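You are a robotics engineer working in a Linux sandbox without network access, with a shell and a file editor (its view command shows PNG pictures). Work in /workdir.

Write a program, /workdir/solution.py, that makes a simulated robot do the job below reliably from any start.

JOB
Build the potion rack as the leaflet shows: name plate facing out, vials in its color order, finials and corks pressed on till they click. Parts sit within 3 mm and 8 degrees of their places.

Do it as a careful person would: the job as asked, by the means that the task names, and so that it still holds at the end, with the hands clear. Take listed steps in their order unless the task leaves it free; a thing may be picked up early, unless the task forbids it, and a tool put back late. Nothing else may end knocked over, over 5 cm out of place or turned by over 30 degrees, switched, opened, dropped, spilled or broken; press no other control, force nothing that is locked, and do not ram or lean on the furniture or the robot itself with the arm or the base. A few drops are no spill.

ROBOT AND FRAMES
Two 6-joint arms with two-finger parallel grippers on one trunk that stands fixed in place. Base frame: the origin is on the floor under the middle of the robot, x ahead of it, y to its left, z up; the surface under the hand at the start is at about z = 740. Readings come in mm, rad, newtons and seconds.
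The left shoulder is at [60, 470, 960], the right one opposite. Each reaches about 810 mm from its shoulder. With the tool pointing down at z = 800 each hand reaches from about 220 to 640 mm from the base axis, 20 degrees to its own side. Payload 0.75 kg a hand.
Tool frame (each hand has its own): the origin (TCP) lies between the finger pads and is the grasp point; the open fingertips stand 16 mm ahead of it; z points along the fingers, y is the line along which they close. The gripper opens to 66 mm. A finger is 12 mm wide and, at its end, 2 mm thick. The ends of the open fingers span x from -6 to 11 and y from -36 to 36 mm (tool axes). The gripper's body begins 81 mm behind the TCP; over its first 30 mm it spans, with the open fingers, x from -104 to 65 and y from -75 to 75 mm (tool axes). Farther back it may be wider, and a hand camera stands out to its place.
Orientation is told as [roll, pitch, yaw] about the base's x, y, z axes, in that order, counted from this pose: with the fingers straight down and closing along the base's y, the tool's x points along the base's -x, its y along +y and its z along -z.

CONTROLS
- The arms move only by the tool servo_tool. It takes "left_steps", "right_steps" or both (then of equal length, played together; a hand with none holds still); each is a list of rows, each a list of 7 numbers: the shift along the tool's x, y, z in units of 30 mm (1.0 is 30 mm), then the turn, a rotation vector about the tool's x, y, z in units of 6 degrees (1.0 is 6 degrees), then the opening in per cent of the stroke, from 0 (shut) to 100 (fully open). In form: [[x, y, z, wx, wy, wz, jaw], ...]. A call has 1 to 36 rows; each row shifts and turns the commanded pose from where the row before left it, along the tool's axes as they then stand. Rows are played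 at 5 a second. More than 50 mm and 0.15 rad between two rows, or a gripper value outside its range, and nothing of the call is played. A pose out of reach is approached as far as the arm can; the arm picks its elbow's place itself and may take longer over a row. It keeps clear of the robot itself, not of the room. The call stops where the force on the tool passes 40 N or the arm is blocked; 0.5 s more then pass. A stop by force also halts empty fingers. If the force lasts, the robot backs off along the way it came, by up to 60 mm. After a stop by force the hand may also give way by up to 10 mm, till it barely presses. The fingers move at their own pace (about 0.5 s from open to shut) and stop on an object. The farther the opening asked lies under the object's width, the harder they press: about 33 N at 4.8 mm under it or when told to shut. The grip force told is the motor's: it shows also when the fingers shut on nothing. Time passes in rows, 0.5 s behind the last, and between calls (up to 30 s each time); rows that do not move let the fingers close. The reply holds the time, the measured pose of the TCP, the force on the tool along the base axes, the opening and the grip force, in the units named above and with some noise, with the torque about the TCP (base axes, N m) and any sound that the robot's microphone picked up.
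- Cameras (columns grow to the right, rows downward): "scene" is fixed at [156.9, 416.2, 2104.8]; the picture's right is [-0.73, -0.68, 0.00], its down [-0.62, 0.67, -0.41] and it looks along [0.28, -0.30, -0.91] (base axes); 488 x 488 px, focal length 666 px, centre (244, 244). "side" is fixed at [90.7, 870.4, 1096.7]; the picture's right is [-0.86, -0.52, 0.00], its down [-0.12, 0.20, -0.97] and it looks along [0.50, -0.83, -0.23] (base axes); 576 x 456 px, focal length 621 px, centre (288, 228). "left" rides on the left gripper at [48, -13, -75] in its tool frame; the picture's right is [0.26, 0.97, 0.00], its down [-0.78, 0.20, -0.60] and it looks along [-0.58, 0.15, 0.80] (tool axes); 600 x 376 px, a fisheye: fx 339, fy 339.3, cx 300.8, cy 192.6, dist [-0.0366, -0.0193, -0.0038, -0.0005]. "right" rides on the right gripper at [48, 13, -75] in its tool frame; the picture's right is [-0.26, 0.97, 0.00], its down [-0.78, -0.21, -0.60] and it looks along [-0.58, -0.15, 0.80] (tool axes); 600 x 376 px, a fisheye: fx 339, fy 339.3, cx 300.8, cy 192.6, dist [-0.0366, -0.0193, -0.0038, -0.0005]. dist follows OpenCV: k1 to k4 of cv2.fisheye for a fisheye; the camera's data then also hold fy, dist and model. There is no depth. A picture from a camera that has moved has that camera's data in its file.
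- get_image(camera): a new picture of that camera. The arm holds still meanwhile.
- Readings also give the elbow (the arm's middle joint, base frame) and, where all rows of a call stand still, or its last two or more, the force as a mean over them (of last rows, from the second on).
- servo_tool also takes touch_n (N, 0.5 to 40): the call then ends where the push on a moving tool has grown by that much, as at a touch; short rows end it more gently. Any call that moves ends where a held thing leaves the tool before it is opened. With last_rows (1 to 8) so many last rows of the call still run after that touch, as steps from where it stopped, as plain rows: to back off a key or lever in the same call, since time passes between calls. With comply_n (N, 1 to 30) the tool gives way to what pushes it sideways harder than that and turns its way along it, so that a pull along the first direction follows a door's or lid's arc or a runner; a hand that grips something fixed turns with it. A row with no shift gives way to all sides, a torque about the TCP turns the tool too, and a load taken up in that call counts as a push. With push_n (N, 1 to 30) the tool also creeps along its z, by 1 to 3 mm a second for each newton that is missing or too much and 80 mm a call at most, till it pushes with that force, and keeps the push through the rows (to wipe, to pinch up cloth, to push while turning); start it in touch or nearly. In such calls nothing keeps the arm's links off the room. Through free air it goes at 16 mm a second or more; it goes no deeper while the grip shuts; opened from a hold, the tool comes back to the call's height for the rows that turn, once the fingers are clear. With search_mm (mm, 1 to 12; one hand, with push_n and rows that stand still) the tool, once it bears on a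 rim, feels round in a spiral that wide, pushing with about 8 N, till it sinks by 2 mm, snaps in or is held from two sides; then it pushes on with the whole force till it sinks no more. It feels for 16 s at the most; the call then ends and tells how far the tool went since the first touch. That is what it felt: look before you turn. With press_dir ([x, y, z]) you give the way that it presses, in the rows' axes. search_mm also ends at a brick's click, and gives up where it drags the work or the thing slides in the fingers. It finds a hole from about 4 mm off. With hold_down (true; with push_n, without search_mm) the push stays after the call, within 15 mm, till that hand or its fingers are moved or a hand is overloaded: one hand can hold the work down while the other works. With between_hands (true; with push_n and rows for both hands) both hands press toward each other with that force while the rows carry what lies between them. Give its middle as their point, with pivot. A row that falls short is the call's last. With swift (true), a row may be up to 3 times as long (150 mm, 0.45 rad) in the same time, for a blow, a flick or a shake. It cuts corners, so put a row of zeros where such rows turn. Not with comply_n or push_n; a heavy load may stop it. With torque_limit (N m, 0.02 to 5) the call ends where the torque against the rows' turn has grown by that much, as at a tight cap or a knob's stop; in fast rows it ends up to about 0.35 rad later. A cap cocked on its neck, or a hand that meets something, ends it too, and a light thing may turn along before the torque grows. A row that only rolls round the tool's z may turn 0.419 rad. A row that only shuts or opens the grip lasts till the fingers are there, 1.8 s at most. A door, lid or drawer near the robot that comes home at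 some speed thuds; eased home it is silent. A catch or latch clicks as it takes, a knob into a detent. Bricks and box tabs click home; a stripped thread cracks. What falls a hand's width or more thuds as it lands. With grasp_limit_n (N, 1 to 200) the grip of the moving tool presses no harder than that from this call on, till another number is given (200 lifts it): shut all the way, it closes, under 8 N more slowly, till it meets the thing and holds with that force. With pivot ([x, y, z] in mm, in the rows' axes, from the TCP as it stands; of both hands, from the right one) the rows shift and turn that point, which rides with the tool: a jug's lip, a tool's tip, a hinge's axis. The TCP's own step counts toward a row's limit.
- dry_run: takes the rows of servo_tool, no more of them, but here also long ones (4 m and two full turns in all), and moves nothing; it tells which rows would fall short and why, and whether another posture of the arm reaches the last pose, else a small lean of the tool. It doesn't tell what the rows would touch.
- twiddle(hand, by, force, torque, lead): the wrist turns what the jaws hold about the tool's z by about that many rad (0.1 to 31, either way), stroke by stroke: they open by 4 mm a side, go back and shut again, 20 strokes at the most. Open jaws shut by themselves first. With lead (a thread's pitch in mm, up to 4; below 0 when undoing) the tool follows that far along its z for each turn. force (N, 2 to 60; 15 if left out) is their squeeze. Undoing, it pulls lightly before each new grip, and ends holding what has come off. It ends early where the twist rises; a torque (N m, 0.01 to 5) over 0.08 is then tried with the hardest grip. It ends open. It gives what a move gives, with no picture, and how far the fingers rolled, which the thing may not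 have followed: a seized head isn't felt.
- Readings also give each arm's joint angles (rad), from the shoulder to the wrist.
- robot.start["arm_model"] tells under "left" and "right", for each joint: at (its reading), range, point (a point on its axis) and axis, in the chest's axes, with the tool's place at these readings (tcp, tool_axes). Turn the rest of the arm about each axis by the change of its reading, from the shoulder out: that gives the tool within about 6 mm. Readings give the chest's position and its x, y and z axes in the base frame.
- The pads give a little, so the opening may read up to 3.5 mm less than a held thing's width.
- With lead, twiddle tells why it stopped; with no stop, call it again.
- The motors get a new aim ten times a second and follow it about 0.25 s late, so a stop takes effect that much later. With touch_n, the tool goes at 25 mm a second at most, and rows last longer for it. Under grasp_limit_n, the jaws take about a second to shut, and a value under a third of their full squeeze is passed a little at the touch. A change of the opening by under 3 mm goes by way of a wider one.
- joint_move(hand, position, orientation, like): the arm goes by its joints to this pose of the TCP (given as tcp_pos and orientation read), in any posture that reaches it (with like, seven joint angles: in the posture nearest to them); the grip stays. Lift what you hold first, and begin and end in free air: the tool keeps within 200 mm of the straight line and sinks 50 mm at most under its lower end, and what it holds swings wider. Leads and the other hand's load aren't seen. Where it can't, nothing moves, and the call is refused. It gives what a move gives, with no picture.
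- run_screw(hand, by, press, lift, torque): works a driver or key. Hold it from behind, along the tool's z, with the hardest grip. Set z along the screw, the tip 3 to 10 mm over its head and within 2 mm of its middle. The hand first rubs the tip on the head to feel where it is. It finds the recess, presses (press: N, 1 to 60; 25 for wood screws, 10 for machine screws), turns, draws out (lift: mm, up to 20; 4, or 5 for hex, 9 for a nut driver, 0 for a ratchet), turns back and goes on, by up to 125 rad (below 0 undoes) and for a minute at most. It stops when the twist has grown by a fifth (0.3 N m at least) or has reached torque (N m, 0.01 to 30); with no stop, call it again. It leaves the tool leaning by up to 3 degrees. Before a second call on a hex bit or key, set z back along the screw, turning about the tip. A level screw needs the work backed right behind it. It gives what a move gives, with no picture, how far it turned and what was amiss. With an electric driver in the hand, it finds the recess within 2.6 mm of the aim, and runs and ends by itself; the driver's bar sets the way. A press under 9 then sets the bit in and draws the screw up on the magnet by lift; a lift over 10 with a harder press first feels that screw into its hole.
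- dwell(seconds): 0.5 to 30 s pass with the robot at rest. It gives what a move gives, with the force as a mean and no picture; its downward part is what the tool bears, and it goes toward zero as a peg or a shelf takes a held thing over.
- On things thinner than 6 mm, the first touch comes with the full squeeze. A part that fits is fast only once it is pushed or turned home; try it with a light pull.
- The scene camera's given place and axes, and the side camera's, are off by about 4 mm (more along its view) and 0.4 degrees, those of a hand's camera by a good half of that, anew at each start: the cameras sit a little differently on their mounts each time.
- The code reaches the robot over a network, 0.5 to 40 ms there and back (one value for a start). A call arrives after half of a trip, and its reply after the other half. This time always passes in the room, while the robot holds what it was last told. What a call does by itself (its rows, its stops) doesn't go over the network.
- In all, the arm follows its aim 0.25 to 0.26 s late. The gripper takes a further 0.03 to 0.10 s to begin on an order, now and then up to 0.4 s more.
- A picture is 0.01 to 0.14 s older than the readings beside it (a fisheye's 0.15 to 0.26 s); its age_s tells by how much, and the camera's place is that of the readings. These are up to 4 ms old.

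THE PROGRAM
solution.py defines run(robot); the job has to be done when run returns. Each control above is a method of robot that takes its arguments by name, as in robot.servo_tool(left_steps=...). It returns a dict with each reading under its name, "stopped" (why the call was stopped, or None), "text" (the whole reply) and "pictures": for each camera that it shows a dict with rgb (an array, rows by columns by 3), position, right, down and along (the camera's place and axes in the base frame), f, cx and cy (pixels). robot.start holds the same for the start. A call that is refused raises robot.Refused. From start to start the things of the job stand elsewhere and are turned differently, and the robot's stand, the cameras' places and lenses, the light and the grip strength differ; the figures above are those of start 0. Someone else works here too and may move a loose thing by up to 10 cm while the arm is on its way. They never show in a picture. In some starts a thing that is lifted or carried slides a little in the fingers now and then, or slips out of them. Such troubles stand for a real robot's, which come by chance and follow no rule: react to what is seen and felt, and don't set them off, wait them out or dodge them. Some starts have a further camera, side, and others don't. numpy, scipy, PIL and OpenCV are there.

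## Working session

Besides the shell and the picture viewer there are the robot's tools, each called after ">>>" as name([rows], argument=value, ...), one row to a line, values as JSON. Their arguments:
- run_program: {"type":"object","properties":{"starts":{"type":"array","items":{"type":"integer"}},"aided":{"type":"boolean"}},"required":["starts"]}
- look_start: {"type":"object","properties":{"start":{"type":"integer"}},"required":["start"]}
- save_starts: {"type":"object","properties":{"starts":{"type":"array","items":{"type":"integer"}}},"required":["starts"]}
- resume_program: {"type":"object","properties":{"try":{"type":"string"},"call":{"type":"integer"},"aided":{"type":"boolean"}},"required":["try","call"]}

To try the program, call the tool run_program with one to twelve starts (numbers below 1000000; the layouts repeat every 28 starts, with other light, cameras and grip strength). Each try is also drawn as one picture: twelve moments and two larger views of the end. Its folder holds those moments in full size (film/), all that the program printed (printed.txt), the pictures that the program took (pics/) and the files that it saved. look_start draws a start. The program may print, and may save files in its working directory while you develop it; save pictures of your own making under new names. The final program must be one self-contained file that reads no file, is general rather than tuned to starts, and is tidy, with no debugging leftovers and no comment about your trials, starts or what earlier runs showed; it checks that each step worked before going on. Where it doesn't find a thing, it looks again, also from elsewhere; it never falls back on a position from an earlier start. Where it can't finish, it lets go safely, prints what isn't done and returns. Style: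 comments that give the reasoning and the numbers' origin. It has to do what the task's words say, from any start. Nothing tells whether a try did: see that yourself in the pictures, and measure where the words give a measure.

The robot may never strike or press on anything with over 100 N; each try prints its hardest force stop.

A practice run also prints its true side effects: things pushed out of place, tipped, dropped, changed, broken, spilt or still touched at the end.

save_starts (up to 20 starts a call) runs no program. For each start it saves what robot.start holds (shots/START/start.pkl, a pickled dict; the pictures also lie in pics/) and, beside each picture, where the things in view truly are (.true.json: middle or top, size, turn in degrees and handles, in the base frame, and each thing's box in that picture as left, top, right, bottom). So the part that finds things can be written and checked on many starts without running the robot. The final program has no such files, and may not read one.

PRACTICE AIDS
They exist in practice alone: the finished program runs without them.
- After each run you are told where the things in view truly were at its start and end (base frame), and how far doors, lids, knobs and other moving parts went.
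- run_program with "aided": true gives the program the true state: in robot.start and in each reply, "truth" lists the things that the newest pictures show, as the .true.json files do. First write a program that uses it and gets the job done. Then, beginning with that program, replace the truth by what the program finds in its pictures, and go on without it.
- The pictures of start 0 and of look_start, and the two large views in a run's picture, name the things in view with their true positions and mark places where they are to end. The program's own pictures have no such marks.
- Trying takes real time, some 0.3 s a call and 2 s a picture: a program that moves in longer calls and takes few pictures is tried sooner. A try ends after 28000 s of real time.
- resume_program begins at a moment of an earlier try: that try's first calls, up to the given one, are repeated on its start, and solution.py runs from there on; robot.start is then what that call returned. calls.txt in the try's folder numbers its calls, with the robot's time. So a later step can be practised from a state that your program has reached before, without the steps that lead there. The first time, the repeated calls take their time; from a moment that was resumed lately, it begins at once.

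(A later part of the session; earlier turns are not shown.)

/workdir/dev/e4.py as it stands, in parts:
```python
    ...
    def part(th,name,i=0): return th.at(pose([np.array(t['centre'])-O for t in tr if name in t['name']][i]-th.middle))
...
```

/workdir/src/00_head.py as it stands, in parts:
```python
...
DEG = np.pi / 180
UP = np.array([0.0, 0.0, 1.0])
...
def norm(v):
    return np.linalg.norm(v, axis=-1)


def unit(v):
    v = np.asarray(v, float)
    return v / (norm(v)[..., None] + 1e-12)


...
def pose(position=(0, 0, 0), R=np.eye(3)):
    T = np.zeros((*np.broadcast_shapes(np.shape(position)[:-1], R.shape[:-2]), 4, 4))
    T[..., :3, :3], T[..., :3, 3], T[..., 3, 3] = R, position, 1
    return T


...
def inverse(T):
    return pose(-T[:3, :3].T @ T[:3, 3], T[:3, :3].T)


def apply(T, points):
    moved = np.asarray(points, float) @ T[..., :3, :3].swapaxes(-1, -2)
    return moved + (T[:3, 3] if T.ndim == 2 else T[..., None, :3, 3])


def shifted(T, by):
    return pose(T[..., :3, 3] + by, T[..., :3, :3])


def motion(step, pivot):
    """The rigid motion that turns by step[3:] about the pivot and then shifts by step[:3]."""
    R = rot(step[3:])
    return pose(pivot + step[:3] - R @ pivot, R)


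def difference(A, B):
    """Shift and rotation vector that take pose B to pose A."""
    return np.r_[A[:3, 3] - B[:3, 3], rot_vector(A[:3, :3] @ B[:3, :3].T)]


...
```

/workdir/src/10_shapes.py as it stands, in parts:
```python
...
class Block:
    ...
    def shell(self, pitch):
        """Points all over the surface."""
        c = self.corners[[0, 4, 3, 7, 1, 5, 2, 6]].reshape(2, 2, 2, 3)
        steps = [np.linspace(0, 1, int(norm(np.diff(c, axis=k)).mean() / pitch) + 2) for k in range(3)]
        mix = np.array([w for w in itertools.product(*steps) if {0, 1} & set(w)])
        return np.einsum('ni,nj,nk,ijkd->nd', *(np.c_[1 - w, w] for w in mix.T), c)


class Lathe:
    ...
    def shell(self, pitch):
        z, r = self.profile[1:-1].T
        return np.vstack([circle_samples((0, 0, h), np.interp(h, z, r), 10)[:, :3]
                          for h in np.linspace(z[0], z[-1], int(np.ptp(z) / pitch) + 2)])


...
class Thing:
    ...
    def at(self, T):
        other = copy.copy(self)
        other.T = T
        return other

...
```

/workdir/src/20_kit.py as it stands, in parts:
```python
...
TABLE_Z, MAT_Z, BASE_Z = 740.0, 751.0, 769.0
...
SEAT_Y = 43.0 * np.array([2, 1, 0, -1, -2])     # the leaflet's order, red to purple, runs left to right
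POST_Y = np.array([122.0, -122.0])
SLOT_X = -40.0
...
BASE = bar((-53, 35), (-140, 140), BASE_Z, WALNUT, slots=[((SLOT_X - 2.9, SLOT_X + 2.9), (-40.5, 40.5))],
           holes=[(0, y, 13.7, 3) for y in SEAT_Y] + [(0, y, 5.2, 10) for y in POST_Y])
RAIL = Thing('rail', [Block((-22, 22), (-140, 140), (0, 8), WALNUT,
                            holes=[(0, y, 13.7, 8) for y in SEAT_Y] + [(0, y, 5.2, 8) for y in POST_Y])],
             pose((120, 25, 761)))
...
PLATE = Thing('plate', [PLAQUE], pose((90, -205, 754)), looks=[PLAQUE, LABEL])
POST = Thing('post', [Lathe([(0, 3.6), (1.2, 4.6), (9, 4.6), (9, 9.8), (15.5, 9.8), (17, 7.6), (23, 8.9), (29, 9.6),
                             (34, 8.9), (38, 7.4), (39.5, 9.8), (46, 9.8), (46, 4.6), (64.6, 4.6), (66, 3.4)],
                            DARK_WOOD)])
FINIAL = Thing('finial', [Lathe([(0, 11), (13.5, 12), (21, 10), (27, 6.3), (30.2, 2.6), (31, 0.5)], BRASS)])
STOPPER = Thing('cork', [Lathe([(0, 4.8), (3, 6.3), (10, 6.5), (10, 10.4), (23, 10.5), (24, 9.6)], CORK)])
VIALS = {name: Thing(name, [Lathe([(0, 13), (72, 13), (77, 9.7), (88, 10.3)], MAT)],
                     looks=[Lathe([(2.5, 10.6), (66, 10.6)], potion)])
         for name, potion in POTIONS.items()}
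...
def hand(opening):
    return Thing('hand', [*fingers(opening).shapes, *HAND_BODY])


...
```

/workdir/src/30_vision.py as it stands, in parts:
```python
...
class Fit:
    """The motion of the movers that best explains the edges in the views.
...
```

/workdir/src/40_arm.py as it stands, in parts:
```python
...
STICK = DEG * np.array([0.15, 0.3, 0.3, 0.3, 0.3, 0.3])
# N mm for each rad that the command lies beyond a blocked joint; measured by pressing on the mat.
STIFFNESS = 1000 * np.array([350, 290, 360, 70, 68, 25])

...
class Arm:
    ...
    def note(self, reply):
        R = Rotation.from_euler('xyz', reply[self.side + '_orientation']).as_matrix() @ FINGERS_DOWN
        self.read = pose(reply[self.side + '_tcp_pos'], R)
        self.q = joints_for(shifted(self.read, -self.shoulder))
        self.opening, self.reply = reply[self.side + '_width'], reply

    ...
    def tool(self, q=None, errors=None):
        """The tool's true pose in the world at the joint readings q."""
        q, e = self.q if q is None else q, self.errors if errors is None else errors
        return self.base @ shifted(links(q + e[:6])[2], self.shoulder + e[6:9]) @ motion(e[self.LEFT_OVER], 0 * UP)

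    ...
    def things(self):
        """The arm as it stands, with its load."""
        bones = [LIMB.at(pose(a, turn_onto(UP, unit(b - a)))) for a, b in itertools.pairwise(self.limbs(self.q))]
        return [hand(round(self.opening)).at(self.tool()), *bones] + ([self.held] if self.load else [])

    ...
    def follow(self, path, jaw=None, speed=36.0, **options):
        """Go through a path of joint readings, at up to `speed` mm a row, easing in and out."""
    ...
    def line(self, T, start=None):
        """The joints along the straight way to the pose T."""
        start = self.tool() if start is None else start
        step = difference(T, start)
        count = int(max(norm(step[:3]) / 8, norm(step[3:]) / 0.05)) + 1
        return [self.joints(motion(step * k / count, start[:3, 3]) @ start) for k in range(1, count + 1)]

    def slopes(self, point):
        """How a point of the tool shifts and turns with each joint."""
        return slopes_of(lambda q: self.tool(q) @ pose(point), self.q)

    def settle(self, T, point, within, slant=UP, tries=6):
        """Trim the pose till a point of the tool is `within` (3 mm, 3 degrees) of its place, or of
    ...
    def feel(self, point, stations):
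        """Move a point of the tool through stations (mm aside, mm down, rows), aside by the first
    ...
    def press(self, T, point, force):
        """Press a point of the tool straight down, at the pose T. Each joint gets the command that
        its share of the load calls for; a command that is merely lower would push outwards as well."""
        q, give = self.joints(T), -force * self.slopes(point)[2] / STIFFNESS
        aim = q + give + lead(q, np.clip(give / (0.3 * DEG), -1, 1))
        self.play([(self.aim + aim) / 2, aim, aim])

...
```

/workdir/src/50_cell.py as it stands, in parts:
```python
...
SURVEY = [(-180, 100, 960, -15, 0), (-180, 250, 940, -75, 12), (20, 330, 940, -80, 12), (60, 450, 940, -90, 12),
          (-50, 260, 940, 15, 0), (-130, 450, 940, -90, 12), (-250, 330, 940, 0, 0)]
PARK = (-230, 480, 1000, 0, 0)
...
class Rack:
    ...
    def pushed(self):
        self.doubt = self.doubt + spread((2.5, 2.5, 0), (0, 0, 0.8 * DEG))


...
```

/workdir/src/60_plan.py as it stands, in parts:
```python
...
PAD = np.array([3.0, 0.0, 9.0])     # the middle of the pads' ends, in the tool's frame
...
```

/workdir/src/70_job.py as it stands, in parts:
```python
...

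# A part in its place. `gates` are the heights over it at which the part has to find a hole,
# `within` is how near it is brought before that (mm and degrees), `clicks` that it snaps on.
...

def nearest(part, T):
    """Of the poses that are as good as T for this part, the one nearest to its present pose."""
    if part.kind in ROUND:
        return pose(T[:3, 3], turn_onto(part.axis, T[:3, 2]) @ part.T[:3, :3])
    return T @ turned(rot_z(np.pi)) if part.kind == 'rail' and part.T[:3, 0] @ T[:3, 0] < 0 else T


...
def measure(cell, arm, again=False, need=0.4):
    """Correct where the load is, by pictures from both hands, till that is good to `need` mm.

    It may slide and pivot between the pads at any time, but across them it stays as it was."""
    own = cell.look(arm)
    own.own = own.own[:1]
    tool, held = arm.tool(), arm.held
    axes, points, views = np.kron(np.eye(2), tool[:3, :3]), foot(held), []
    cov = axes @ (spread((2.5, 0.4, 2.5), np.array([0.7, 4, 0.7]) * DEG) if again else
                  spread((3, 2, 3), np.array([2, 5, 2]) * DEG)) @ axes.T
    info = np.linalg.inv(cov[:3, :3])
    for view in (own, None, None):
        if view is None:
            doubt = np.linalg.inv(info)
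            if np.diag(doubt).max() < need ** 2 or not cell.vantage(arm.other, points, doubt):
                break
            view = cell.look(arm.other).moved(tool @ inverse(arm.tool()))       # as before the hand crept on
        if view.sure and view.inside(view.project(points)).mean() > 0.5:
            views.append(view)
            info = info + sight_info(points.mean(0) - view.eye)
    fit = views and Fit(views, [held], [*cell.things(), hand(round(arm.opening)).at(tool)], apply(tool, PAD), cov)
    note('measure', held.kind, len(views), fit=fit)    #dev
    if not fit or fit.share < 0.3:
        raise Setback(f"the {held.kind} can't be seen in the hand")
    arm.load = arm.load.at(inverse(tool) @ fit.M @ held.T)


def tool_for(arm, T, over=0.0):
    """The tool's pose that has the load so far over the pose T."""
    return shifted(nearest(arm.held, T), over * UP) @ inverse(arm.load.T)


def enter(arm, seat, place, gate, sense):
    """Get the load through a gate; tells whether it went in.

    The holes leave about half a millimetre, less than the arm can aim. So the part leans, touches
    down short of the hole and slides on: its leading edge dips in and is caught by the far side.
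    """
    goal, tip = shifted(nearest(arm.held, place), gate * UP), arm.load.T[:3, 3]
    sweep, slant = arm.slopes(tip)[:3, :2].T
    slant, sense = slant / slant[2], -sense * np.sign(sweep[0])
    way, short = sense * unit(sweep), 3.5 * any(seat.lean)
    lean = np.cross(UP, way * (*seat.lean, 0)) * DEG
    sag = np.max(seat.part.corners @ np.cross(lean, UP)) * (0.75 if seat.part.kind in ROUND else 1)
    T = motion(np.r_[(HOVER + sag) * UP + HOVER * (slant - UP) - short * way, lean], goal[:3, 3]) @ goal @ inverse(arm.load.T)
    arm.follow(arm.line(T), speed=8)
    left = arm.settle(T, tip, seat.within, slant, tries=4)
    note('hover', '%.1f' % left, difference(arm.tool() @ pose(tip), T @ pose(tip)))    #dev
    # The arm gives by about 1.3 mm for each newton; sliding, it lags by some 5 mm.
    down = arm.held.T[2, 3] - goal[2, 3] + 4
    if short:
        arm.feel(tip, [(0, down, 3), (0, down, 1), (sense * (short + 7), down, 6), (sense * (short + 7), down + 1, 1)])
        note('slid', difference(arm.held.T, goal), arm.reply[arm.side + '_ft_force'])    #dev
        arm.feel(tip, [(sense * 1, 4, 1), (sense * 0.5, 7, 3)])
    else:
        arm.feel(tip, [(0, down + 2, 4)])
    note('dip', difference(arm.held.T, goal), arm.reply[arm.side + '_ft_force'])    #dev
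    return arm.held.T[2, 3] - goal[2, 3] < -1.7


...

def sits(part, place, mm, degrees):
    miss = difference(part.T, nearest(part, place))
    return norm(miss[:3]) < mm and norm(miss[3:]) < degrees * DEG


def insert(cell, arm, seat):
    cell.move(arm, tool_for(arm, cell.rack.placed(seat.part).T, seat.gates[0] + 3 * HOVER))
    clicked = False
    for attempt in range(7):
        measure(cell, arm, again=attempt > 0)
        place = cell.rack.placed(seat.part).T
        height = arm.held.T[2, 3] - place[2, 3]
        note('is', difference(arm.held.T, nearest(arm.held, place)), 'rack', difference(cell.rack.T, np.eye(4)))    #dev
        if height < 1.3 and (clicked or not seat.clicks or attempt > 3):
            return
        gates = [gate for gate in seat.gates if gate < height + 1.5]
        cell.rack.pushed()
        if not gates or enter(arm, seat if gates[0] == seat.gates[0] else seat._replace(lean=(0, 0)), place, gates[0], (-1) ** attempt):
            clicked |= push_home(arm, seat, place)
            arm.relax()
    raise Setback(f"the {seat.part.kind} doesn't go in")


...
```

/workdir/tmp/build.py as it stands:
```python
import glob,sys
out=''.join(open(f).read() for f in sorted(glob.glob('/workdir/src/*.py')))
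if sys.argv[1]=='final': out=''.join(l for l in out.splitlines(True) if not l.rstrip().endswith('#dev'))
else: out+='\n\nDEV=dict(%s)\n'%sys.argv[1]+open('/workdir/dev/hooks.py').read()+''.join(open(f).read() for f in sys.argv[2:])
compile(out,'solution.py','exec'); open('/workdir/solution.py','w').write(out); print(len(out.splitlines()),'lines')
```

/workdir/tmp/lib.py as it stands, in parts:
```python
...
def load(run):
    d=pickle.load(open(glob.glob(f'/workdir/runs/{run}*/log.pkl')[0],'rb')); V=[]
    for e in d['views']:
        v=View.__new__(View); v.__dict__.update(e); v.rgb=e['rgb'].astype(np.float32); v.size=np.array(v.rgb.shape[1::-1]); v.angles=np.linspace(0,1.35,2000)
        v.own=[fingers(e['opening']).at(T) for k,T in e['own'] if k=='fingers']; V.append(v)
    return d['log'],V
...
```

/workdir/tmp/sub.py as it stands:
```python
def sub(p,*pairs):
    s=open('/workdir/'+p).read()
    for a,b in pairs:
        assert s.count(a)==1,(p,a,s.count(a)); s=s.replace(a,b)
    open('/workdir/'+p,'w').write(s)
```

```bash
cd /workdir; python3 - <<'E'
exec(open('tmp/sub.py').read())
sub('src/20_kit.py',
("""[(0, 3.6), (1.2, 4.6), (9, 4.6), (9, 9.8), (15.5, 9.8), (17, 7.6), (23, 8.9), (29, 9.6),
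                             (34, 8.9), (38, 7.4), (39.5, 9.8), (46, 9.8), (46, 4.6), (64.6, 4.6), (66, 3.4)]""",
"""[(0, 3.5), (1.5, 4.6), (11, 4.6), (11, 9.8), (17.5, 9.8), (19, 7.6), (25, 9), (31.5, 9.6),
                             (35.5, 8.9), (39, 7.2), (40.5, 9.8), (48, 9.8), (48, 4.6), (64.5, 4.6), (66, 3.4)]"""),
("[(0, y, 5.2, 10) for y in POST_Y])\nRAIL","[(0, y, 5.2, 12) for y in POST_Y])\nRAIL"))
sub('src/40_arm.py',("[350, 290, 360, 70, 68, 25]","[90, 310, 360, 70, 68, 25]"),("measured by pressing on the mat.","measured by pushing on the board."))
sub('src/50_cell.py',("(-250, 330, 940, 0, 0)]","(-225, 330, 940, 0, 0)]"))
s=open('src/70_job.py').read()
a=s.index("# A part in its place."); b=s.index("def nearest(")
s=s[:a]+'''# A part in its place on the rack. `gates` are the heights over it at which the part has to find a
# hole, `lean` is how it leans into the first one (degrees along x and y; chamfered parts need none),
# `within` is how near it is brought before that (mm and degrees), `clicks` that it snaps on.
Seat = collections.namedtuple('Seat', 'part gates lean within clicks')
ROUND_FIT = (0.6, 0.6, 2, 1.5, 1.5, 20)
STEPS = {
    'name plate': [Seat(PLATE.at(pose((SLOT_X, 0, BASE_Z - 7.5))), (7.5,), (9, 5), (1.2, 1.2, 2, 2, 2, 0.7), False)],
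    'posts': [Seat(POST.at(pose((0, y, BASE_Z - 11))), (11,), (0, 0), ROUND_FIT, False) for y in POST_Y],
    'rail': [Seat(RAIL.at(pose((0, 0, 806))), (18,), (0, 0), (0.7, 0.7, 1.5, 0.6, 2, 0.4), False)],
    'finials': [Seat(FINIAL.at(pose((0, y, 814))), (10,), (0, 0), ROUND_FIT, True) for y in POST_Y],
    **{f'{name} vial': [Seat(vial.at(pose((0, y, BASE_Z - 3))), (48, 3), (5, 5), ROUND_FIT, False)]
       for (name, vial), y in zip(VIALS.items(), SEAT_Y)},
    'corks': [Seat(STOPPER.at(pose((0, y, 844))), (10,), (0, 0), ROUND_FIT, True) for y in SEAT_Y]}
HOVER = 4.0         # over a gate: trimming the pose makes the hand jump by up to 2 mm


'''+s[b:]
a=s.index("def enter("); b=s.index("def sits(")
s=s[:a]+'''def lowest(part):
    return apply(part.T, part.shapes[0].shell(8))[:, 2].min()


def enter(arm, goal, lean, within, sense):
    """Get the load into a hole whose mouth it has at the pose `goal`; tells whether it went in.

    The holes leave about half a millimetre, less than the arm can aim. So a part without a chamfer
    leans, touches down short of the hole and slides on: its leading edge dips in and is caught by
    the far side.
    """
    tip = arm.load.T[:3, 3]
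    sweep, slant = arm.slopes(tip)[:3, :2].T
    slant, sense = slant / slant[2], sense * np.sign(sweep[0])
    way, short = sense * unit(sweep), 2.5 * any(lean)
    start = motion(np.r_[-short * way, np.cross(UP, way * (*lean, 0)) * DEG], goal[:3, 3]) @ goal
    T = shifted(start, (goal[2, 3] - lowest(arm.load.at(start))) * UP + HOVER * slant) @ inverse(arm.load.T)
    arm.follow(arm.line(T), speed=8)
    left = arm.settle(T, tip, np.multiply(within, 1.5 if short else 1), slant, tries=8)
    note('hover', '%.1f' % left, difference(arm.tool() @ pose(tip), T @ pose(tip)))    #dev

    def sunk():
        return lowest(arm.held) < goal[2, 3] - 2 and norm((arm.held.T - goal)[:2, 3]) < 6

    # The arm presses with 0.8 N for each mm down, and 0.3 N for each mm aside.
    down = lowest(arm.held) - goal[2, 3] + 3
    if short:
        for aside in (10, 17, 24):
            arm.feel(tip, [(0, down, 4)] * (aside == 10) + [(sense * aside, down, 4), (sense * aside, down, 1)])
            note('slid', difference(arm.held.T, goal), arm.reply[arm.side + '_ft_force'])    #dev
            down = 3
            if (arm.held.T - goal)[:3, 3] @ way > -0.3 or sunk():
                break
        arm.feel(tip, [(sense * 3, 3, 1), (sense * 2, 6, 3)])
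    else:
        arm.feel(tip, [(0, down + 1.5, 4), (0, down + 1.5, 1)])
        if not sunk():      # on the chamfer, held by friction
            note('stuck', difference(arm.held.T, goal), arm.reply[arm.side + '_ft_force'])    #dev
            arm.feel(tip, [(8, 4, 2), (-8, 4, 3), (0, 5, 2)])
    note('dip', difference(arm.held.T, goal), arm.reply[arm.side + '_ft_force'], sunk())    #dev
    return sunk()


def push_home(arm, seat, place):
    """Upright, down to the seat, and on till it clicks if it is to; tells whether a click was heard.
    A part that leans keeps its low edge against the wall meanwhile, so that its high edge clears."""
    held, tip = arm.held, arm.load.T[:3, 3]
    aside = np.clip(held.axis / (2 * DEG), -1, 1) * (1.5, 1.5, 0) * any(seat.lean)
    T = tool_for(arm, shifted(place, aside / 2))
    over = np.r_[place[:2, 3], max(held.T[2, 3], place[2, 3] + 1)] + aside
    poses = [shifted(arm.tool(), over - held.T[:3, 3]), tool_for(arm, pose(over - UP, place[:3, :3])), T]
    arm.follow([q for a, b in itertools.pairwise([arm.tool(), *poses]) for q in arm.line(b, a)], speed=5)
    note('down', difference(arm.tool() @ pose(tip), T @ pose(tip)), arm.reply[arm.side + '_ft_force'])    #dev
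    for force in (4, 10, 16, 22, 28) if seat.clicks else (3,):
        if 'click' not in arm.reply['text']:
            arm.press(T, tip, force)
            note('press', force, difference(arm.tool() @ pose(tip), T @ pose(tip)), arm.reply[arm.side + '_ft_force'])    #dev
    return 'click' in arm.reply['text']


'''+s[b:]
open('src/70_job.py','w').write(s)
sub('src/70_job.py',
("""        gates = [gate for gate in seat.gates if gate < height + 1.5]
        cell.rack.pushed()
        if not gates or enter(arm, seat if gates[0] == seat.gates[0] else seat._replace(lean=(0, 0)), place, gates[0], (-1) ** attempt):
""","""        gate = max((gate for gate in seat.gates if gate < lowest(arm.held) - place[2, 3] + 1.5), default=0)
        lean = np.multiply(seat.lean, gate == seat.gates[0])
        # Slides go the way that pushes the rack back to where it was, and every other one the other way.
        sense = (-1) ** attempt * (1 if cell.rack.T[0, 3] < 0 else -1)
        cell.rack.pushed()
        if not gate or enter(arm, shifted(nearest(arm.held, place), gate * UP), lean, seat.within, sense):
"""),
("""    fit = views and Fit(views, [held], [*cell.things(), hand(round(arm.opening)).at(tool)], apply(tool, PAD), cov)
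""","""    # A second, wider search catches a load that has slipped far; it has to be clearly better.
    fits = [Fit(views, [held], [*cell.things(), hand(round(arm.opening)).at(tool)], apply(tool, PAD), cov * wide)
            for wide in (1, 6) if views]
    fit = views and fits[fits[1].count > 1.15 * fits[0].count]
"""))
E
python3 tmp/build.py "steps=['plate','posts','rail','finial','red','yellow','cork'],stop=lambda c:len(c.rack.built)>=9"
```

```text
1949 lines
```

>>> run_program(starts=[3,4,6,11], aided=true)

```text
start 3: the program ran to its end; ended at 1121 s after 558 calls; force stops 0; side effects: none; picture: runs/014_start3/film.png
truly, at the start (base frame, mm): name plate middle [520.0, -170.0, 771.0], turned -90.0 degrees; rack rail middle [550.0, 60.0, 765.0], turned -90.0 degrees; turned post middle [321.0, 375.0, 773.0], turned 119.0 degrees; turned post middle [604.0, 344.0, 773.0], turned 115.0 degrees; red vial middle [248.0, 118.0, 784.0], turned 34.0 degrees; yellow vial middle [500.0, 172.0, 795.0], turned -18.0 degrees; green vial middle [292.0, 210.0, 795.0], turned 106.0 degrees; blue vial middle [252.0, 58.0, 784.0], turned -18.0 degrees; purple vial middle [563.0, 269.0, 795.0], turned 102.0 degrees; acorn finial middle [282.0, -52.0, 766.0], turned -45.0 degrees; acorn finial middle [625.0, -233.0, 755.0], turned -148.0 degrees; cork stopper middle [584.0, -136.0, 763.0], turned -117.0 degrees; cork stopper middle [575.0, -293.0, 763.0], turned -128.0 degrees; cork stopper middle [269.0, -315.0, 752.0], turned -143.0 degrees; cork stopper middle [280.0, -154.0, 763.0], turned -56.0 degrees; cork stopper middle [400.0, -311.0, 752.0], turned -120.0 degrees
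truly, at the end (base frame, mm): name plate middle [390.0, 36.0, 779.0], turned -90.0 degrees; rack rail middle [543.0, 63.0, 765.0], turned -89.0 degrees; turned post middle [429.0, 158.0, 791.0], turned 42.0 degrees; turned post middle [429.0, -86.0, 791.0], turned 93.0 degrees; red vial middle [248.0, 118.0, 784.0], turned 34.0 degrees; yellow vial middle [500.0, 172.0, 795.0], turned -18.0 degrees; green vial middle [292.0, 210.0, 795.0], turned 106.0 degrees; blue vial middle [252.0, 58.0, 784.0], turned -18.0 degrees; purple vial middle [563.0, 269.0, 795.0], turned 102.0 degrees; acorn finial middle [282.0, -52.0, 766.0], turned -45.0 degrees; acorn finial middle [625.0, -233.0, 755.0], turned -148.0 degrees; cork stopper middle [584.0, -136.0, 763.0], turned -117.0 degrees; cork stopper middle [575.0, -293.0, 763.0], turned -128.0 degrees; cork stopper middle [269.0, -315.0, 752.0], turned -143.0 degrees; cork stopper middle [280.0, -154.0, 763.0], turned -56.0 degrees; cork stopper middle [400.0, -311.0, 752.0], turned -120.0 degrees
rail: the rail was not caught
rail: a rail is missing
rail: a rail is missing
rail: a rail is missing
rail: a rail is missing
rail: a rail is missing
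rail: a rail is missing
rail: a rail is missing
rail: a rail is missing
rail: a rail is missing
rail: a rail is missing
rail: a rail is missing
built 3 calls 558 sim 1121 real 1080 (robot 887) cpu 182

start 4: the program ran to its end; ended at 1291 s after 682 calls; force stops 0; side effects: pr rail on the floor; picture: runs/014_start4/film.png
truly, at the start (base frame, mm): name plate middle [570.0, -170.0, 771.0], turned -90.0 degrees; rack rail middle [600.0, 60.0, 765.0], turned -90.0 degrees; turned post middle [361.0, -24.0, 784.0], turned 49.0 degrees; turned post middle [699.0, 314.0, 773.0], turned 104.0 degrees; red vial middle [541.0, 237.0, 795.0], turned -102.0 degrees; yellow vial middle [415.0, 215.0, 795.0], turned -16.0 degrees; green vial middle [476.0, 206.0, 795.0], turned -70.0 degrees; blue vial middle [311.0, 370.0, 784.0], turned 80.0 degrees; purple vial middle [297.0, 291.0, 784.0], turned -54.0 degrees; acorn finial middle [607.0, -212.0, 766.0], turned 101.0 degrees; acorn finial middle [338.0, -118.0, 766.0], turned 61.0 degrees; cork stopper middle [387.0, -62.0, 763.0], turned -7.0 degrees; cork stopper middle [440.0, -144.0, 763.0], turned 118.0 degrees; cork stopper middle [552.0, -77.0, 763.0], turned 6.0 degrees; cork stopper middle [395.0, -177.0, 763.0], turned 12.0 degrees; cork stopper middle [600.0, -122.0, 763.0], turned 117.0 degrees
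truly, at the end (base frame, mm): name plate middle [436.0, 35.0, 779.0], turned -91.0 degrees; rack rail middle [50.0, 273.0, 38.0], turned -141.0 degrees; turned post middle [479.0, 156.0, 791.0], turned 93.0 degrees; turned post middle [474.0, -88.0, 791.0], turned -169.0 degrees; red vial middle [541.0, 237.0, 795.0], turned -102.0 degrees; yellow vial middle [415.0, 215.0, 795.0], turned -16.0 degrees; green vial middle [476.0, 206.0, 795.0], turned -70.0 degrees; blue vial middle [311.0, 370.0, 784.0], turned 80.0 degrees; purple vial middle [297.0, 291.0, 784.0], turned -54.0 degrees; acorn finial middle [607.0, -212.0, 766.0], turned 101.0 degrees; acorn finial middle [338.0, -118.0, 766.0], turned 61.0 degrees; cork stopper middle [387.0, -62.0, 763.0], turned -7.0 degrees; cork stopper middle [440.0, -144.0, 763.0], turned 118.0 degrees; cork stopper middle [552.0, -77.0, 763.0], turned 6.0 degrees; cork stopper middle [395.0, -177.0, 763.0], turned 12.0 degrees; cork stopper middle [600.0, -122.0, 763.0], turned 117.0 degrees
rail: the rail was not caught
rail: a rail is missing
rail: a rail is missing
rail: a rail is missing
rail: a rail is missing
rail: a rail is missing
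rail: a rail is missing
rail: a rail is missing
rail: a rail is missing
rail: a rail is missing
rail: a rail is missing
rail: a rail is missing
built 3 calls 682 sim 1290 real 1385 (robot 1191) cpu 183

start 6: the program ran to its end; ended at 353 s after 227 calls; force stops 0; side effects: none; picture: runs/014_start6/film.png
truly, at the start (base frame, mm): name plate middle [620.0, -270.0, 771.0], turned -90.0 degrees; rack rail middle [650.0, -40.0, 765.0], turned -90.0 degrees; turned post middle [385.0, 44.0, 784.0], turned 45.0 degrees; turned post middle [344.0, 167.0, 773.0], turned 61.0 degrees; red vial middle [665.0, 153.0, 795.0], turned -33.0 degrees; yellow vial middle [425.0, 82.0, 795.0], turned 177.0 degrees; green vial middle [466.0, 298.0, 784.0], turned 125.0 degrees; blue vial middle [401.0, 188.0, 795.0], turned -70.0 degrees; purple vial middle [436.0, -99.0, 795.0], turned 96.0 degrees; acorn finial middle [527.0, -315.0, 766.0], turned 27.0 degrees; acorn finial middle [670.0, -276.0, 766.0], turned -135.0 degrees; cork stopper middle [338.0, -77.0, 752.0], turned 19.0 degrees; cork stopper middle [336.0, -161.0, 752.0], turned -4.0 degrees; cork stopper middle [749.0, -371.0, 752.0], turned 78.0 degrees; cork stopper middle [557.0, -416.0, 752.0], turned 176.0 degrees; cork stopper middle [584.0, -274.0, 763.0], turned -130.0 degrees
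truly, at the end (base frame, mm): name plate middle [490.0, -65.0, 779.0], turned -90.0 degrees; rack rail middle [650.0, -40.0, 765.0], turned -90.0 degrees; turned post middle [530.0, -187.0, 791.0], turned -114.0 degrees; turned post middle [530.0, 57.0, 791.0], turned -24.0 degrees; red vial middle [665.0, 153.0, 795.0], turned -33.0 degrees; yellow vial middle [425.0, 82.0, 795.0], turned 177.0 degrees; green vial middle [466.0, 298.0, 784.0], turned 125.0 degrees; blue vial middle [401.0, 188.0, 795.0], turned -71.0 degrees; purple vial middle [436.0, -99.0, 795.0], turned 96.0 degrees; acorn finial middle [527.0, -315.0, 766.0], turned 27.0 degrees; acorn finial middle [670.0, -276.0, 766.0], turned -135.0 degrees; cork stopper middle [338.0, -77.0, 752.0], turned 19.0 degrees; cork stopper middle [336.0, -161.0, 752.0], turned -4.0 degrees; cork stopper middle [749.0, -371.0, 752.0], turned 78.0 degrees; cork stopper middle [557.0, -416.0, 752.0], turned 176.0 degrees; cork stopper middle [584.0, -274.0, 763.0], turned -130.0 degrees
rail: no way to bring the rail to its place
rail: no way to bring the rail to its place
rail: no way to bring the rail to its place
rail: no way to bring the rail to its place
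rail: no way to bring the rail to its place
rail: no way to bring the rail to its place
rail: no way to bring the rail to its place
rail: no way to bring the rail to its place
rail: no way to bring the rail to its place
rail: no way to bring the rail to its place
rail: no way to bring the rail to its place
rail: no way to bring the rail to its place
built 3 calls 227 sim 353 real 413 (robot 361) cpu 40

start 11: the program ran to its end; ended at 363 s after 204 calls; force stops 0; side effects: pr rail is still touched; picture: runs/014_start11/film.png
truly, at the start (base frame, mm): name plate middle [570.0, -270.0, 771.0], turned -90.0 degrees; rack rail middle [600.0, -40.0, 765.0], turned -90.0 degrees; turned post middle [359.0, 147.0, 784.0], turned 89.0 degrees; turned post middle [543.0, -51.0, 784.0], turned 95.0 degrees; red vial middle [435.0, 319.0, 784.0], turned 93.0 degrees; yellow vial middle [303.0, -66.0, 784.0], turned 44.0 degrees; green vial middle [434.0, 279.0, 784.0], turned -86.0 degrees; blue vial middle [452.0, 186.0, 795.0], turned -119.0 degrees; purple vial middle [619.0, 167.0, 795.0], turned -118.0 degrees; acorn finial middle [601.0, -270.0, 766.0], turned 110.0 degrees; acorn finial middle [529.0, -274.0, 766.0], turned 28.0 degrees; cork stopper middle [402.0, -171.0, 763.0], turned 80.0 degrees; cork stopper middle [312.0, -204.0, 752.0], turned -43.0 degrees; cork stopper middle [314.0, -372.0, 752.0], turned 178.0 degrees; cork stopper middle [401.0, -235.0, 763.0], turned -155.0 degrees; cork stopper middle [507.0, -455.0, 752.0], turned 41.0 degrees
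truly, at the end (base frame, mm): name plate middle [440.0, -65.0, 779.0], turned -90.0 degrees; rack rail middle [248.0, -374.0, 924.0], turned -91.0 degrees; turned post middle [480.0, 57.0, 791.0], turned 22.0 degrees; turned post middle [480.0, -188.0, 791.0], turned -101.0 degrees; red vial middle [435.0, 319.0, 784.0], turned 93.0 degrees; yellow vial middle [303.0, -66.0, 784.0], turned 44.0 degrees; green vial middle [434.0, 279.0, 784.0], turned -86.0 degrees; blue vial middle [452.0, 186.0, 795.0], turned -119.0 degrees; purple vial middle [619.0, 167.0, 795.0], turned -118.0 degrees; acorn finial middle [601.0, -270.0, 766.0], turned 110.0 degrees; acorn finial middle [529.0, -274.0, 766.0], turned 28.0 degrees; cork stopper middle [402.0, -171.0, 763.0], turned 80.0 degrees; cork stopper middle [312.0, -204.0, 752.0], turned -43.0 degrees; cork stopper middle [314.0, -372.0, 752.0], turned 178.0 degrees; cork stopper middle [401.0, -235.0, 763.0], turned -155.0 degrees; cork stopper middle [507.0, -455.0, 752.0], turned 41.0 degrees
rail: the rail was not caught
Traceback (most recent call last):
  File "solution.py", line 1833, in do_step
    carry(cell, plan(cell, [part for part in cell.loose if part.kind == kind], free))
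    ~~~~~^^^^^^^^^^^^^^^^^^^^^^^^^^^^^^^^^^^^^^^^^^^^^^^^^^^^^^^^^^^^^^^^^^^^^^^^^^^^
  File "solution.py", line 1784, in carry
    pick(cell, leg)
    ~~~~^^^^^^^^^^^
  File "solution.py", line 1633, in pick
    raise Setback(f'the {part.kind} was not caught')
<run_path>.Setback: the rail was not caught

During handling of the above exception, another exception occurred:

Traceback (most recent call last):
  File "solution.py", line 1942, in run
    else: _run(F['spy'])
          ~~~~^^^^^^^^^^
  File "solution.py", line 1844, in run
    if not do_step(cell, seats):
           ~~~~~~~^^^^^^^^^^^^^
  File "solution.py", line 1836, in do_step
    recover(cell)
    ~~~~~~~^^^^^^
  File "solution.py", line 1924, in recover
    note('!! SETBACK',sys.exc_info()[1]); _recover(cell); note('   recovered; lost',[t.kind for t in cell.lost])
                                                          ~~~~^^^^^^^^^^^^^^^^^^^^^^^^^^^^^^^^^^^^^^^^^^^^^^^^^^
  File "solution.py", line 1878, in note
    s=' '.join(map(fmt,a))
  File "solution.py", line 1873, in fmt
    if isinstance(a,(list,np.ndarray)) and np.shape(a)==(3,): return '[%.1f %.1f %.1f]'%tuple(a)
                                                                     ~~~~~~~~~~~~~~~~~~^~~~~~~~~
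TypeError: must be real number, not str
built 3 calls 204 sim 362 real 421 (robot 362) cpu 46
```

```bash
cd /workdir; for s in 3 11; do grep -v "  look" runs/014_start$s/log.txt | cut -c1-175 | awk '/SETBACK/{n++} n<2'; echo; done
```

```text
  30    52 == PLAN plate [90.0 -205.0 771.0] tilt 0 right cost 0.5 pick [90.0 -210.2 787.9] h90 t14 put [-40.0 -5.3 795.4] h89 t15 SEAT 0.0s
  32    70 confirm plate fit#0 [32] share 0.79 n 33 [-1.0 1.0 -0.0 | 0.0 0.0 -0.5]
  33    73 at [0.0 -0.9 0.6 | -0.2 0.2 -0.3]
  34    74 gripped 3.60
  41    87 measure plate 2 fit#1 [39, 41] share 0.77 n 119 [0.1 -0.3 3.1 | -0.3 1.0 -0.4]
  41    87 is [-1.6 -2.8 19.8 | -0.7 1.2 -0.2] rack [-0.1 -0.1 -0.0 | 0.0 0.0 -0.0] | est-true [-0.3 0.3 0.3] tilt 1
  42    90 hover 0.4 [-0.3 -0.8 -0.6 | -0.3 0.1 0.4]
  43    92 slid [-0.2 -0.3 -0.6 | 2.3 8.1 -0.2] [0.0 2.7 1.5]
  44    93 dip [-1.1 -0.5 -3.2 | 2.3 8.2 0.1] [-2.6 -1.6 2.5] True
  45    96 down [-0.9 0.0 0.6 | 0.3 0.1 -0.1] [-2.2 -2.2 6.0]
  46    97 press 3 [-0.8 -0.0 0.6 | 0.2 0.0 -0.1] [-3.3 -4.2 13.2]
  52   104 measure plate 2 fit#2 [50, 52] share 0.90 n 53 [0.2 0.4 -0.2 | -0.4 -0.2 -0.2]
  52   104 is [0.3 -0.1 0.5 | -0.2 -0.1 -0.3] rack [-0.2 -0.2 -0.0 | 0.0 0.0 -0.0] | est-true [0.1 -0.3 -0.0] tilt 1
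  56   107 left [1.0 -1.4 -1.3 | -0.4 -1.3 0.2] rack [-0.2 -0.4 -0.0 | 0.0 0.0 -0.0] fit#3 [55, 56] share 0.77 n 64 [0.3 -1.4 -1.8 | -0.2 -1.2 0.4]
  56   107 == PLAN post [-108.9 340.4 773.0] tilt 0 left cost 0.0 pick [-106.9 342.6 781.0] h-108 t0 put [2.6 120.3 799.0] h101 t0 SEAT 0.4s
  58   116 confirm post fit#4 [58] share 0.56 n 53 [0.3 0.3 0.0 | -0.0 0.0 0.0]
  59   119 at [1.1 1.1 -0.2 | 0.3 -0.2 0.3]
  60   120 gripped 18.00
  66   137 measure post 2 fit#5 [64, 66] share 0.50 n 78 [-0.5 0.1 -0.7 | 2.2 1.5 -0.0]
  66   137 is [-1.1 4.4 22.4 | 3.0 1.2 0.0] rack [-0.0 -0.4 -0.0 | 0.0 0.0 0.0] | est-true [0.5 0.3 -0.7] tilt 1
  69   141 hover 0.6 [-0.4 0.4 -0.2 | 0.4 -0.0 -4.9]
  70   142 dip [-1.5 2.0 -4.9 | 0.8 0.6 -5.1] [-1.5 0.9 1.5] True
  71   144 down [-0.8 1.4 0.1 | 0.2 -0.0 0.2] [0.9 0.3 2.3]
  72   145 press 3 [-0.8 1.4 -0.1 | 0.2 -0.0 0.2] [0.3 1.3 4.7]
  75   146 measure post 2 fit#6 [74, 75] share 0.60 n 93 [-0.1 -0.6 0.4 | -0.9 -0.1 0.1]
  75   146 is [-0.4 0.5 0.1 | -0.8 -0.1 0.0] rack [-0.3 -0.5 -0.0 | 0.0 0.0 -0.0] | est-true [0.2 0.5 0.1] tilt 2
  79   150 left [-0.2 0.2 -0.6 | 0.5 -0.1 -0.0] rack [-0.1 -0.4 -0.0 | 0.0 0.0 0.1] fit#7 [78, 79] share 0.65 n 111 [0.2 -1.0 -0.7 | 1.3 -0.0 0.0]
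  79   150 == PLAN post [173.7 309.3 773.0] tilt 0 left cost 2.2 pick [172.0 310.1 781.3] h-25 t29 put [-1.1 -120.9 799.3] h-51 t29 SEAT 0.1s
  81   154 confirm post fit#8 [81] share 0.82 n 82 [-0.2 -0.3 0.0 | 0.0 -0.0 0.0]
  82   157 at [0.3 -1.3 0.7 | -0.0 -0.3 -0.2]
  83   158 gripped 18.20
  89   173 measure post 2 fit#9 [87, 89] share 0.63 n 120 [-0.4 -1.9 -0.1 | -1.5 -0.9 -0.0]
  89   173 is [2.4 0.7 16.2 | -0.8 -1.4 -0.0] rack [-0.1 -0.6 -0.0 | 0.0 0.0 0.1] | est-true [-0.3 -0.4 -0.8] tilt 2
  95   180 hover 0.8 [0.1 0.5 -1.5 | 0.2 0.1 0.7]
  96   181 dip [-0.4 0.1 -4.4 | 0.2 0.5 1.0] [-2.8 4.2 1.7] True
  97   183 down [-0.3 0.0 -0.5 | -0.2 -0.2 0.1] [2.1 -3.4 1.6]
  98   184 press 3 [-1.1 0.8 -0.9 | 0.2 0.0 0.1] [-2.9 5.8 4.1]
 102   186 measure post 2 fit#10 [100, 102] share 0.69 n 112 [0.3 0.1 -0.0 | -0.3 -0.4 0.0]
 102   186 is [0.2 0.1 -0.7 | -0.0 -0.3 -0.0] rack [-0.6 0.6 -0.0 | 0.0 0.0 -0.1] | est-true [0.2 -0.3 -0.7] tilt 1
 106   190 left [0.8 0.8 -1.1 | 0.6 -0.8 -0.0] rack [-0.4 0.6 -0.0 | 0.0 0.0 -0.2] fit#11 [105, 106] share 0.68 n 136 [0.4 0.4 -0.4 | 0.6 -0.5 0.0]
 106   190 == PLAN rail [120.0 25.0 765.0] tilt 0 left cost 1.7 pick [114.8 46.5 774.4] h0 t14 put [-5.5 22.1 819.4] h0 t14 SEAT 0.1s
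 108   197 confirm rail fit#12 [108] share 0.85 n 214 [0.1 -0.1 0.1 | -0.0 0.0 -0.1]
 109   200 at [-0.8 -0.3 -0.8 | 0.1 0.2 -0.0]
 110   201 gripped 18.60
 110   201 !! SETBACK the rail was not caught
 149   278    recovered; lost ['rail']

  30    50 == PLAN plate [90.0 -205.0 771.0] tilt 0 right cost 0.0 pick [90.0 -208.0 789.0] h0 t0 put [-39.9 -3.2 796.5] h107 t0 SEAT 0.0s
  32    68 confirm plate fit#0 [32] share 0.44 n 19 [0.1 0.7 -0.0 | -0.0 -0.0 -0.1]
  33    71 at [0.7 0.2 0.9 | -0.2 0.2 -0.3]
  34    72 gripped 3.90
  39    81 measure plate 2 fit#1 [37, 39] share 0.88 n 134 [-0.3 -1.3 -0.2 | -0.0 0.5 -0.2]
  39    81 is [-2.0 -3.7 11.3 | -0.6 0.6 0.2] rack [0.1 -0.3 -0.0 | 0.0 0.0 -0.0] | est-true [0.3 -0.8 -0.2] tilt 1
  40    84 hover 0.9 [0.9 -1.9 -2.7 | -0.3 -0.2 -0.1]
  41    86 slid [3.4 -2.3 2.3 | -4.1 -6.9 -0.0] [-2.6 -4.6 6.1]
  42    88 slid [0.6 0.3 1.8 | -4.4 -7.0 0.3] [0.3 -3.2 6.4]
  43    89 dip [-0.2 -0.6 -4.6 | -4.4 -6.5 0.5] [-1.8 -2.1 6.6] True
  44    92 down [0.7 0.2 -0.1 | -0.3 -0.0 0.3] [-3.2 -5.0 2.9]
  45    93 press 3 [1.1 0.3 -0.2 | -0.2 -0.1 0.3] [-0.7 -0.4 10.4]
  48    94 measure plate 2 fit#2 [47, 48] share 0.82 n 98 [-0.3 -0.4 0.4 | 0.1 -0.1 0.0]
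  48    94 is [0.7 0.2 -0.1 | -0.1 -0.2 0.2] rack [-0.6 0.4 -0.0 | 0.0 0.0 0.1] | est-true [0.0 -0.5 -0.6] tilt 0
  52    97 left [0.8 0.0 -0.2 | -0.0 -0.8 0.3] rack [-0.5 0.4 -0.0 | 0.0 0.0 0.1] fit#3 [51, 52] share 0.88 n 149 [0.1 -0.2 -0.1 | 0.1 -0.6 0.1]
  52    97 == PLAN post [-120.9 212.1 784.0] tilt 0 left cost 0.1 pick [-123.6 208.9 791.5] h49 t7 put [-4.8 123.4 798.5] h-14 t7 SEAT 0.3s
  54   102 confirm post fit#4 [54] share 0.81 n 48 [0.0 -0.0 0.0 | -0.0 -0.0 0.0]
  55   105 at [-0.3 0.5 -0.7 | 0.2 0.2 0.0]
  56   106 gripped 18.10
  62   123 measure post 2 fit#5 [60, 62] share 0.47 n 62 [-0.6 3.0 -2.4 | 2.1 -2.7 0.1]
  62   123 is [1.0 4.1 20.5 | 2.2 -2.4 -0.0] rack [-0.3 0.6 -0.0 | 0.0 0.0 0.2] | est-true [-0.0 0.3 -0.6] tilt 1
  67   129 hover 0.9 [-0.2 -0.4 -0.3 | 0.0 0.3 -1.2]
  68   131 dip [-1.2 2.6 -6.5 | 1.0 0.9 -0.8] [-4.9 4.8 1.6] True
  69   133 down [0.9 0.8 -0.5 | 0.1 0.1 0.2] [1.9 0.0 7.1]
  70   134 press 3 [1.1 0.6 -0.6 | 0.0 0.1 0.2] [1.4 -0.1 10.3]
  74   136 measure post 2 fit#6 [72, 74] share 0.52 n 67 [-0.8 -0.2 0.2 | -0.3 0.3 0.0]
  74   136 is [0.8 0.4 0.1 | -0.6 0.6 0.0] rack [-0.2 0.2 -0.0 | 0.0 0.0 0.2] | est-true [-0.4 -0.2 -0.9] tilt 2
  78   140 left [0.2 -0.5 -0.5 | -0.4 0.2 0.0] rack [-0.0 0.1 -0.0 | 0.0 0.0 0.1] fit#7 [77, 78] share 0.62 n 102 [-0.4 -1.1 -0.6 | 0.2 -0.4 0.0]
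  78   140 == PLAN post [62.7 14.2 784.0] tilt 0 right cost 1.1 pick [57.8 12.5 790.9] h19 t14 put [-5.1 -121.4 797.9] h-5 t14 SEAT 0.1s
  81   153 confirm post fit#8 [81] share 0.67 n 28 [0.7 -0.3 0.0 | -0.0 0.0 0.0]
  85   159 at [-0.4 -0.5 -2.7 | -0.6 0.4 -0.2]
  86   160 gripped 18.00
  91   170 measure post 2 fit#9 [89, 91] share 0.70 n 84 [-0.8 1.6 -1.1 | 2.8 1.0 -0.1]
  91   170 is [-2.1 0.5 20.9 | 2.3 1.2 -0.0] rack [-0.1 0.0 -0.0 | -0.0 0.0 0.0] | est-true [0.5 0.2 0.9] tilt 0
  94   174 hover 0.9 [0.1 0.7 0.9 | -0.4 0.5 3.0]
  95   175 stuck [0.9 0.3 0.6 | -1.0 0.7 3.2] [-2.6 -1.3 4.9]
  96   177 dip [-1.3 0.9 -3.8 | -1.2 1.1 3.4] [-1.6 -1.9 1.9] True
  97   179 down [-0.9 1.3 0.9 | 0.1 -0.1 0.1] [-2.0 -0.8 7.9]
  98   180 press 3 [-0.8 1.3 1.0 | 0.1 -0.2 0.3] [-1.2 -1.4 8.0]
 102   182 measure post 2 fit#10 [100, 102] share 0.77 n 79 [0.1 0.2 -0.1 | -0.2 0.7 -0.0]
 102   182 is [-0.6 1.6 0.7 | -0.1 0.5 0.0] rack [-0.4 0.1 -0.0 | 0.0 0.0 -0.1] | est-true [0.1 0.7 0.7] tilt 2
 107   191 left [0.2 2.2 0.7 | -0.9 0.6 0.0] rack [-0.2 -0.1 -0.0 | -0.0 0.0 -0.1] fit#11 [106, 107] share 0.50 n 20 [1.1 0.9 0.0 | -0.8 0.0 0.0]
 107   191 == PLAN post [0.2 -119.3 791.7] tilt 1 right cost 0.0 pick [1.9 -116.7 799.6] h-122 t1 put [2.6 -121.7 799.0] h-165 t0 SEAT 0.1s
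 110   201 confirm post fit#12 [110] share 0.57 n 39 [-0.6 -2.1 -0.0 | -0.0 -0.0 0.0]
 111   204 at [-0.5 0.7 -0.6 | 0.0 0.0 0.1]
 112   205 gripped 18.10
 117   216 measure post 2 fit#13 [115, 117] share 0.55 n 92 [-0.1 -0.1 -0.3 | 0.4 -0.5 0.0]
 117   216 is [-0.0 -0.7 22.2 | 0.5 -0.8 -0.0] rack [-0.3 -0.3 -0.0 | 0.0 0.0 -0.1] | est-true [0.0 -0.3 0.2] tilt 1
 121   221 hover 0.6 [-0.2 -0.1 0.6 | 0.0 0.6 6.5]
 122   222 dip [-1.4 -0.7 -4.8 | -0.3 1.4 6.7] [-0.4 0.2 2.2] True
 123   224 down [0.2 -0.2 0.3 | -0.2 0.3 0.1] [-3.9 -1.9 4.8]
 124   225 press 3 [1.0 0.2 0.3 | -0.1 0.1 0.2] [-0.4 -0.1 11.2]
 127   226 measure post 2 fit#14 [126, 127] share 0.61 n 89 [-0.3 -0.6 -0.4 | -0.8 1.0 0.0]
 127   226 is [-0.0 -0.4 -0.3 | -1.0 1.1 0.0] rack [-0.3 -0.6 -0.0 | 0.0 0.0 -0.1] | est-true [0.1 -0.4 -0.3] tilt 0
 131   230 left [1.1 -3.6 -1.5 | -4.3 -0.7 0.0] rack [-0.2 -0.4 -0.0 | 0.0 0.0 -0.1] fit#15 [130, 131] share 0.67 n 107 [0.2 -1.2 -1.3 | -3.3 -1.7 0.1]
 131   230 == PLAN post [0.2 -123.5 789.4] tilt 4 right cost 0.0 pick [-0.3 -120.0 797.1] h-80 t4 put [2.1 -124.0 799.0] h131 t0 SEAT 0.1s
 134   241 confirm post fit#16 [134] share 0.45 n 37 [-0.4 -1.1 0.0 | -1.4 1.8 -0.1]
 136   245 at [-0.1 -0.4 -1.5 | 0.1 -0.1 0.1]
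 137   246 gripped 18.30
 143   263 measure post 2 fit#17 [141, 143] share 0.58 n 98 [1.4 -1.0 2.3 | -4.5 -4.4 -0.1]
 143   263 is [3.4 -4.6 23.1 | -4.5 -4.2 -0.0] rack [-0.1 -0.4 -0.0 | 0.0 0.0 -0.0] | est-true [-0.2 -0.3 0.9] tilt 6
 149   270 hover 0.3 [-0.2 0.0 0.0 | -0.0 0.4 0.5]
 150   272 dip [-0.3 -0.5 -3.4 | -0.2 0.8 0.5] [1.1 0.3 1.4] True
 151   273 down [-0.2 -0.8 0.9 | -0.1 -0.0 -0.0] [-1.9 -1.7 4.4]
 152   274 press 3 [-0.2 -0.8 0.8 | -0.1 0.1 -0.0] [-5.0 -1.5 6.7]
 156   277 measure post 2 fit#18 [154, 156] share 0.60 n 107 [-0.2 -0.1 -0.7 | 1.1 0.8 -0.0]
 156   277 is [-0.7 -0.4 -0.0 | 0.9 0.9 0.0] rack [-0.0 -0.6 -0.0 | 0.0 0.0 -0.1] | est-true [-0.4 -0.5 -0.0] tilt 1
 160   280 left [-0.1 -0.2 -0.5 | 0.5 0.0 -0.0] rack [-0.1 -0.4 -0.0 | 0.0 0.0 -0.1] fit#19 [159, 160] share 0.79 n 137 [0.1 0.6 -0.5 | -0.4 -0.9 -0.0]
 160   280 == PLAN rail [120.0 25.0 765.0] tilt 0 right cost 5.3 pick [116.5 3.5 775.3] h0 t39 put [-3.6 -21.9 820.3] h0 t39 SEAT 0.1s
 163   289 confirm rail fit#20 [163] share 0.91 n 153 [-1.3 -0.1 -0.2 | 0.0 0.0 0.3]
 164   291 at [-0.0 0.6 0.2 | -0.2 0.1 0.3]
 165   292 gripped 20.40
 165   292 !! SETBACK the rail was not caught
```

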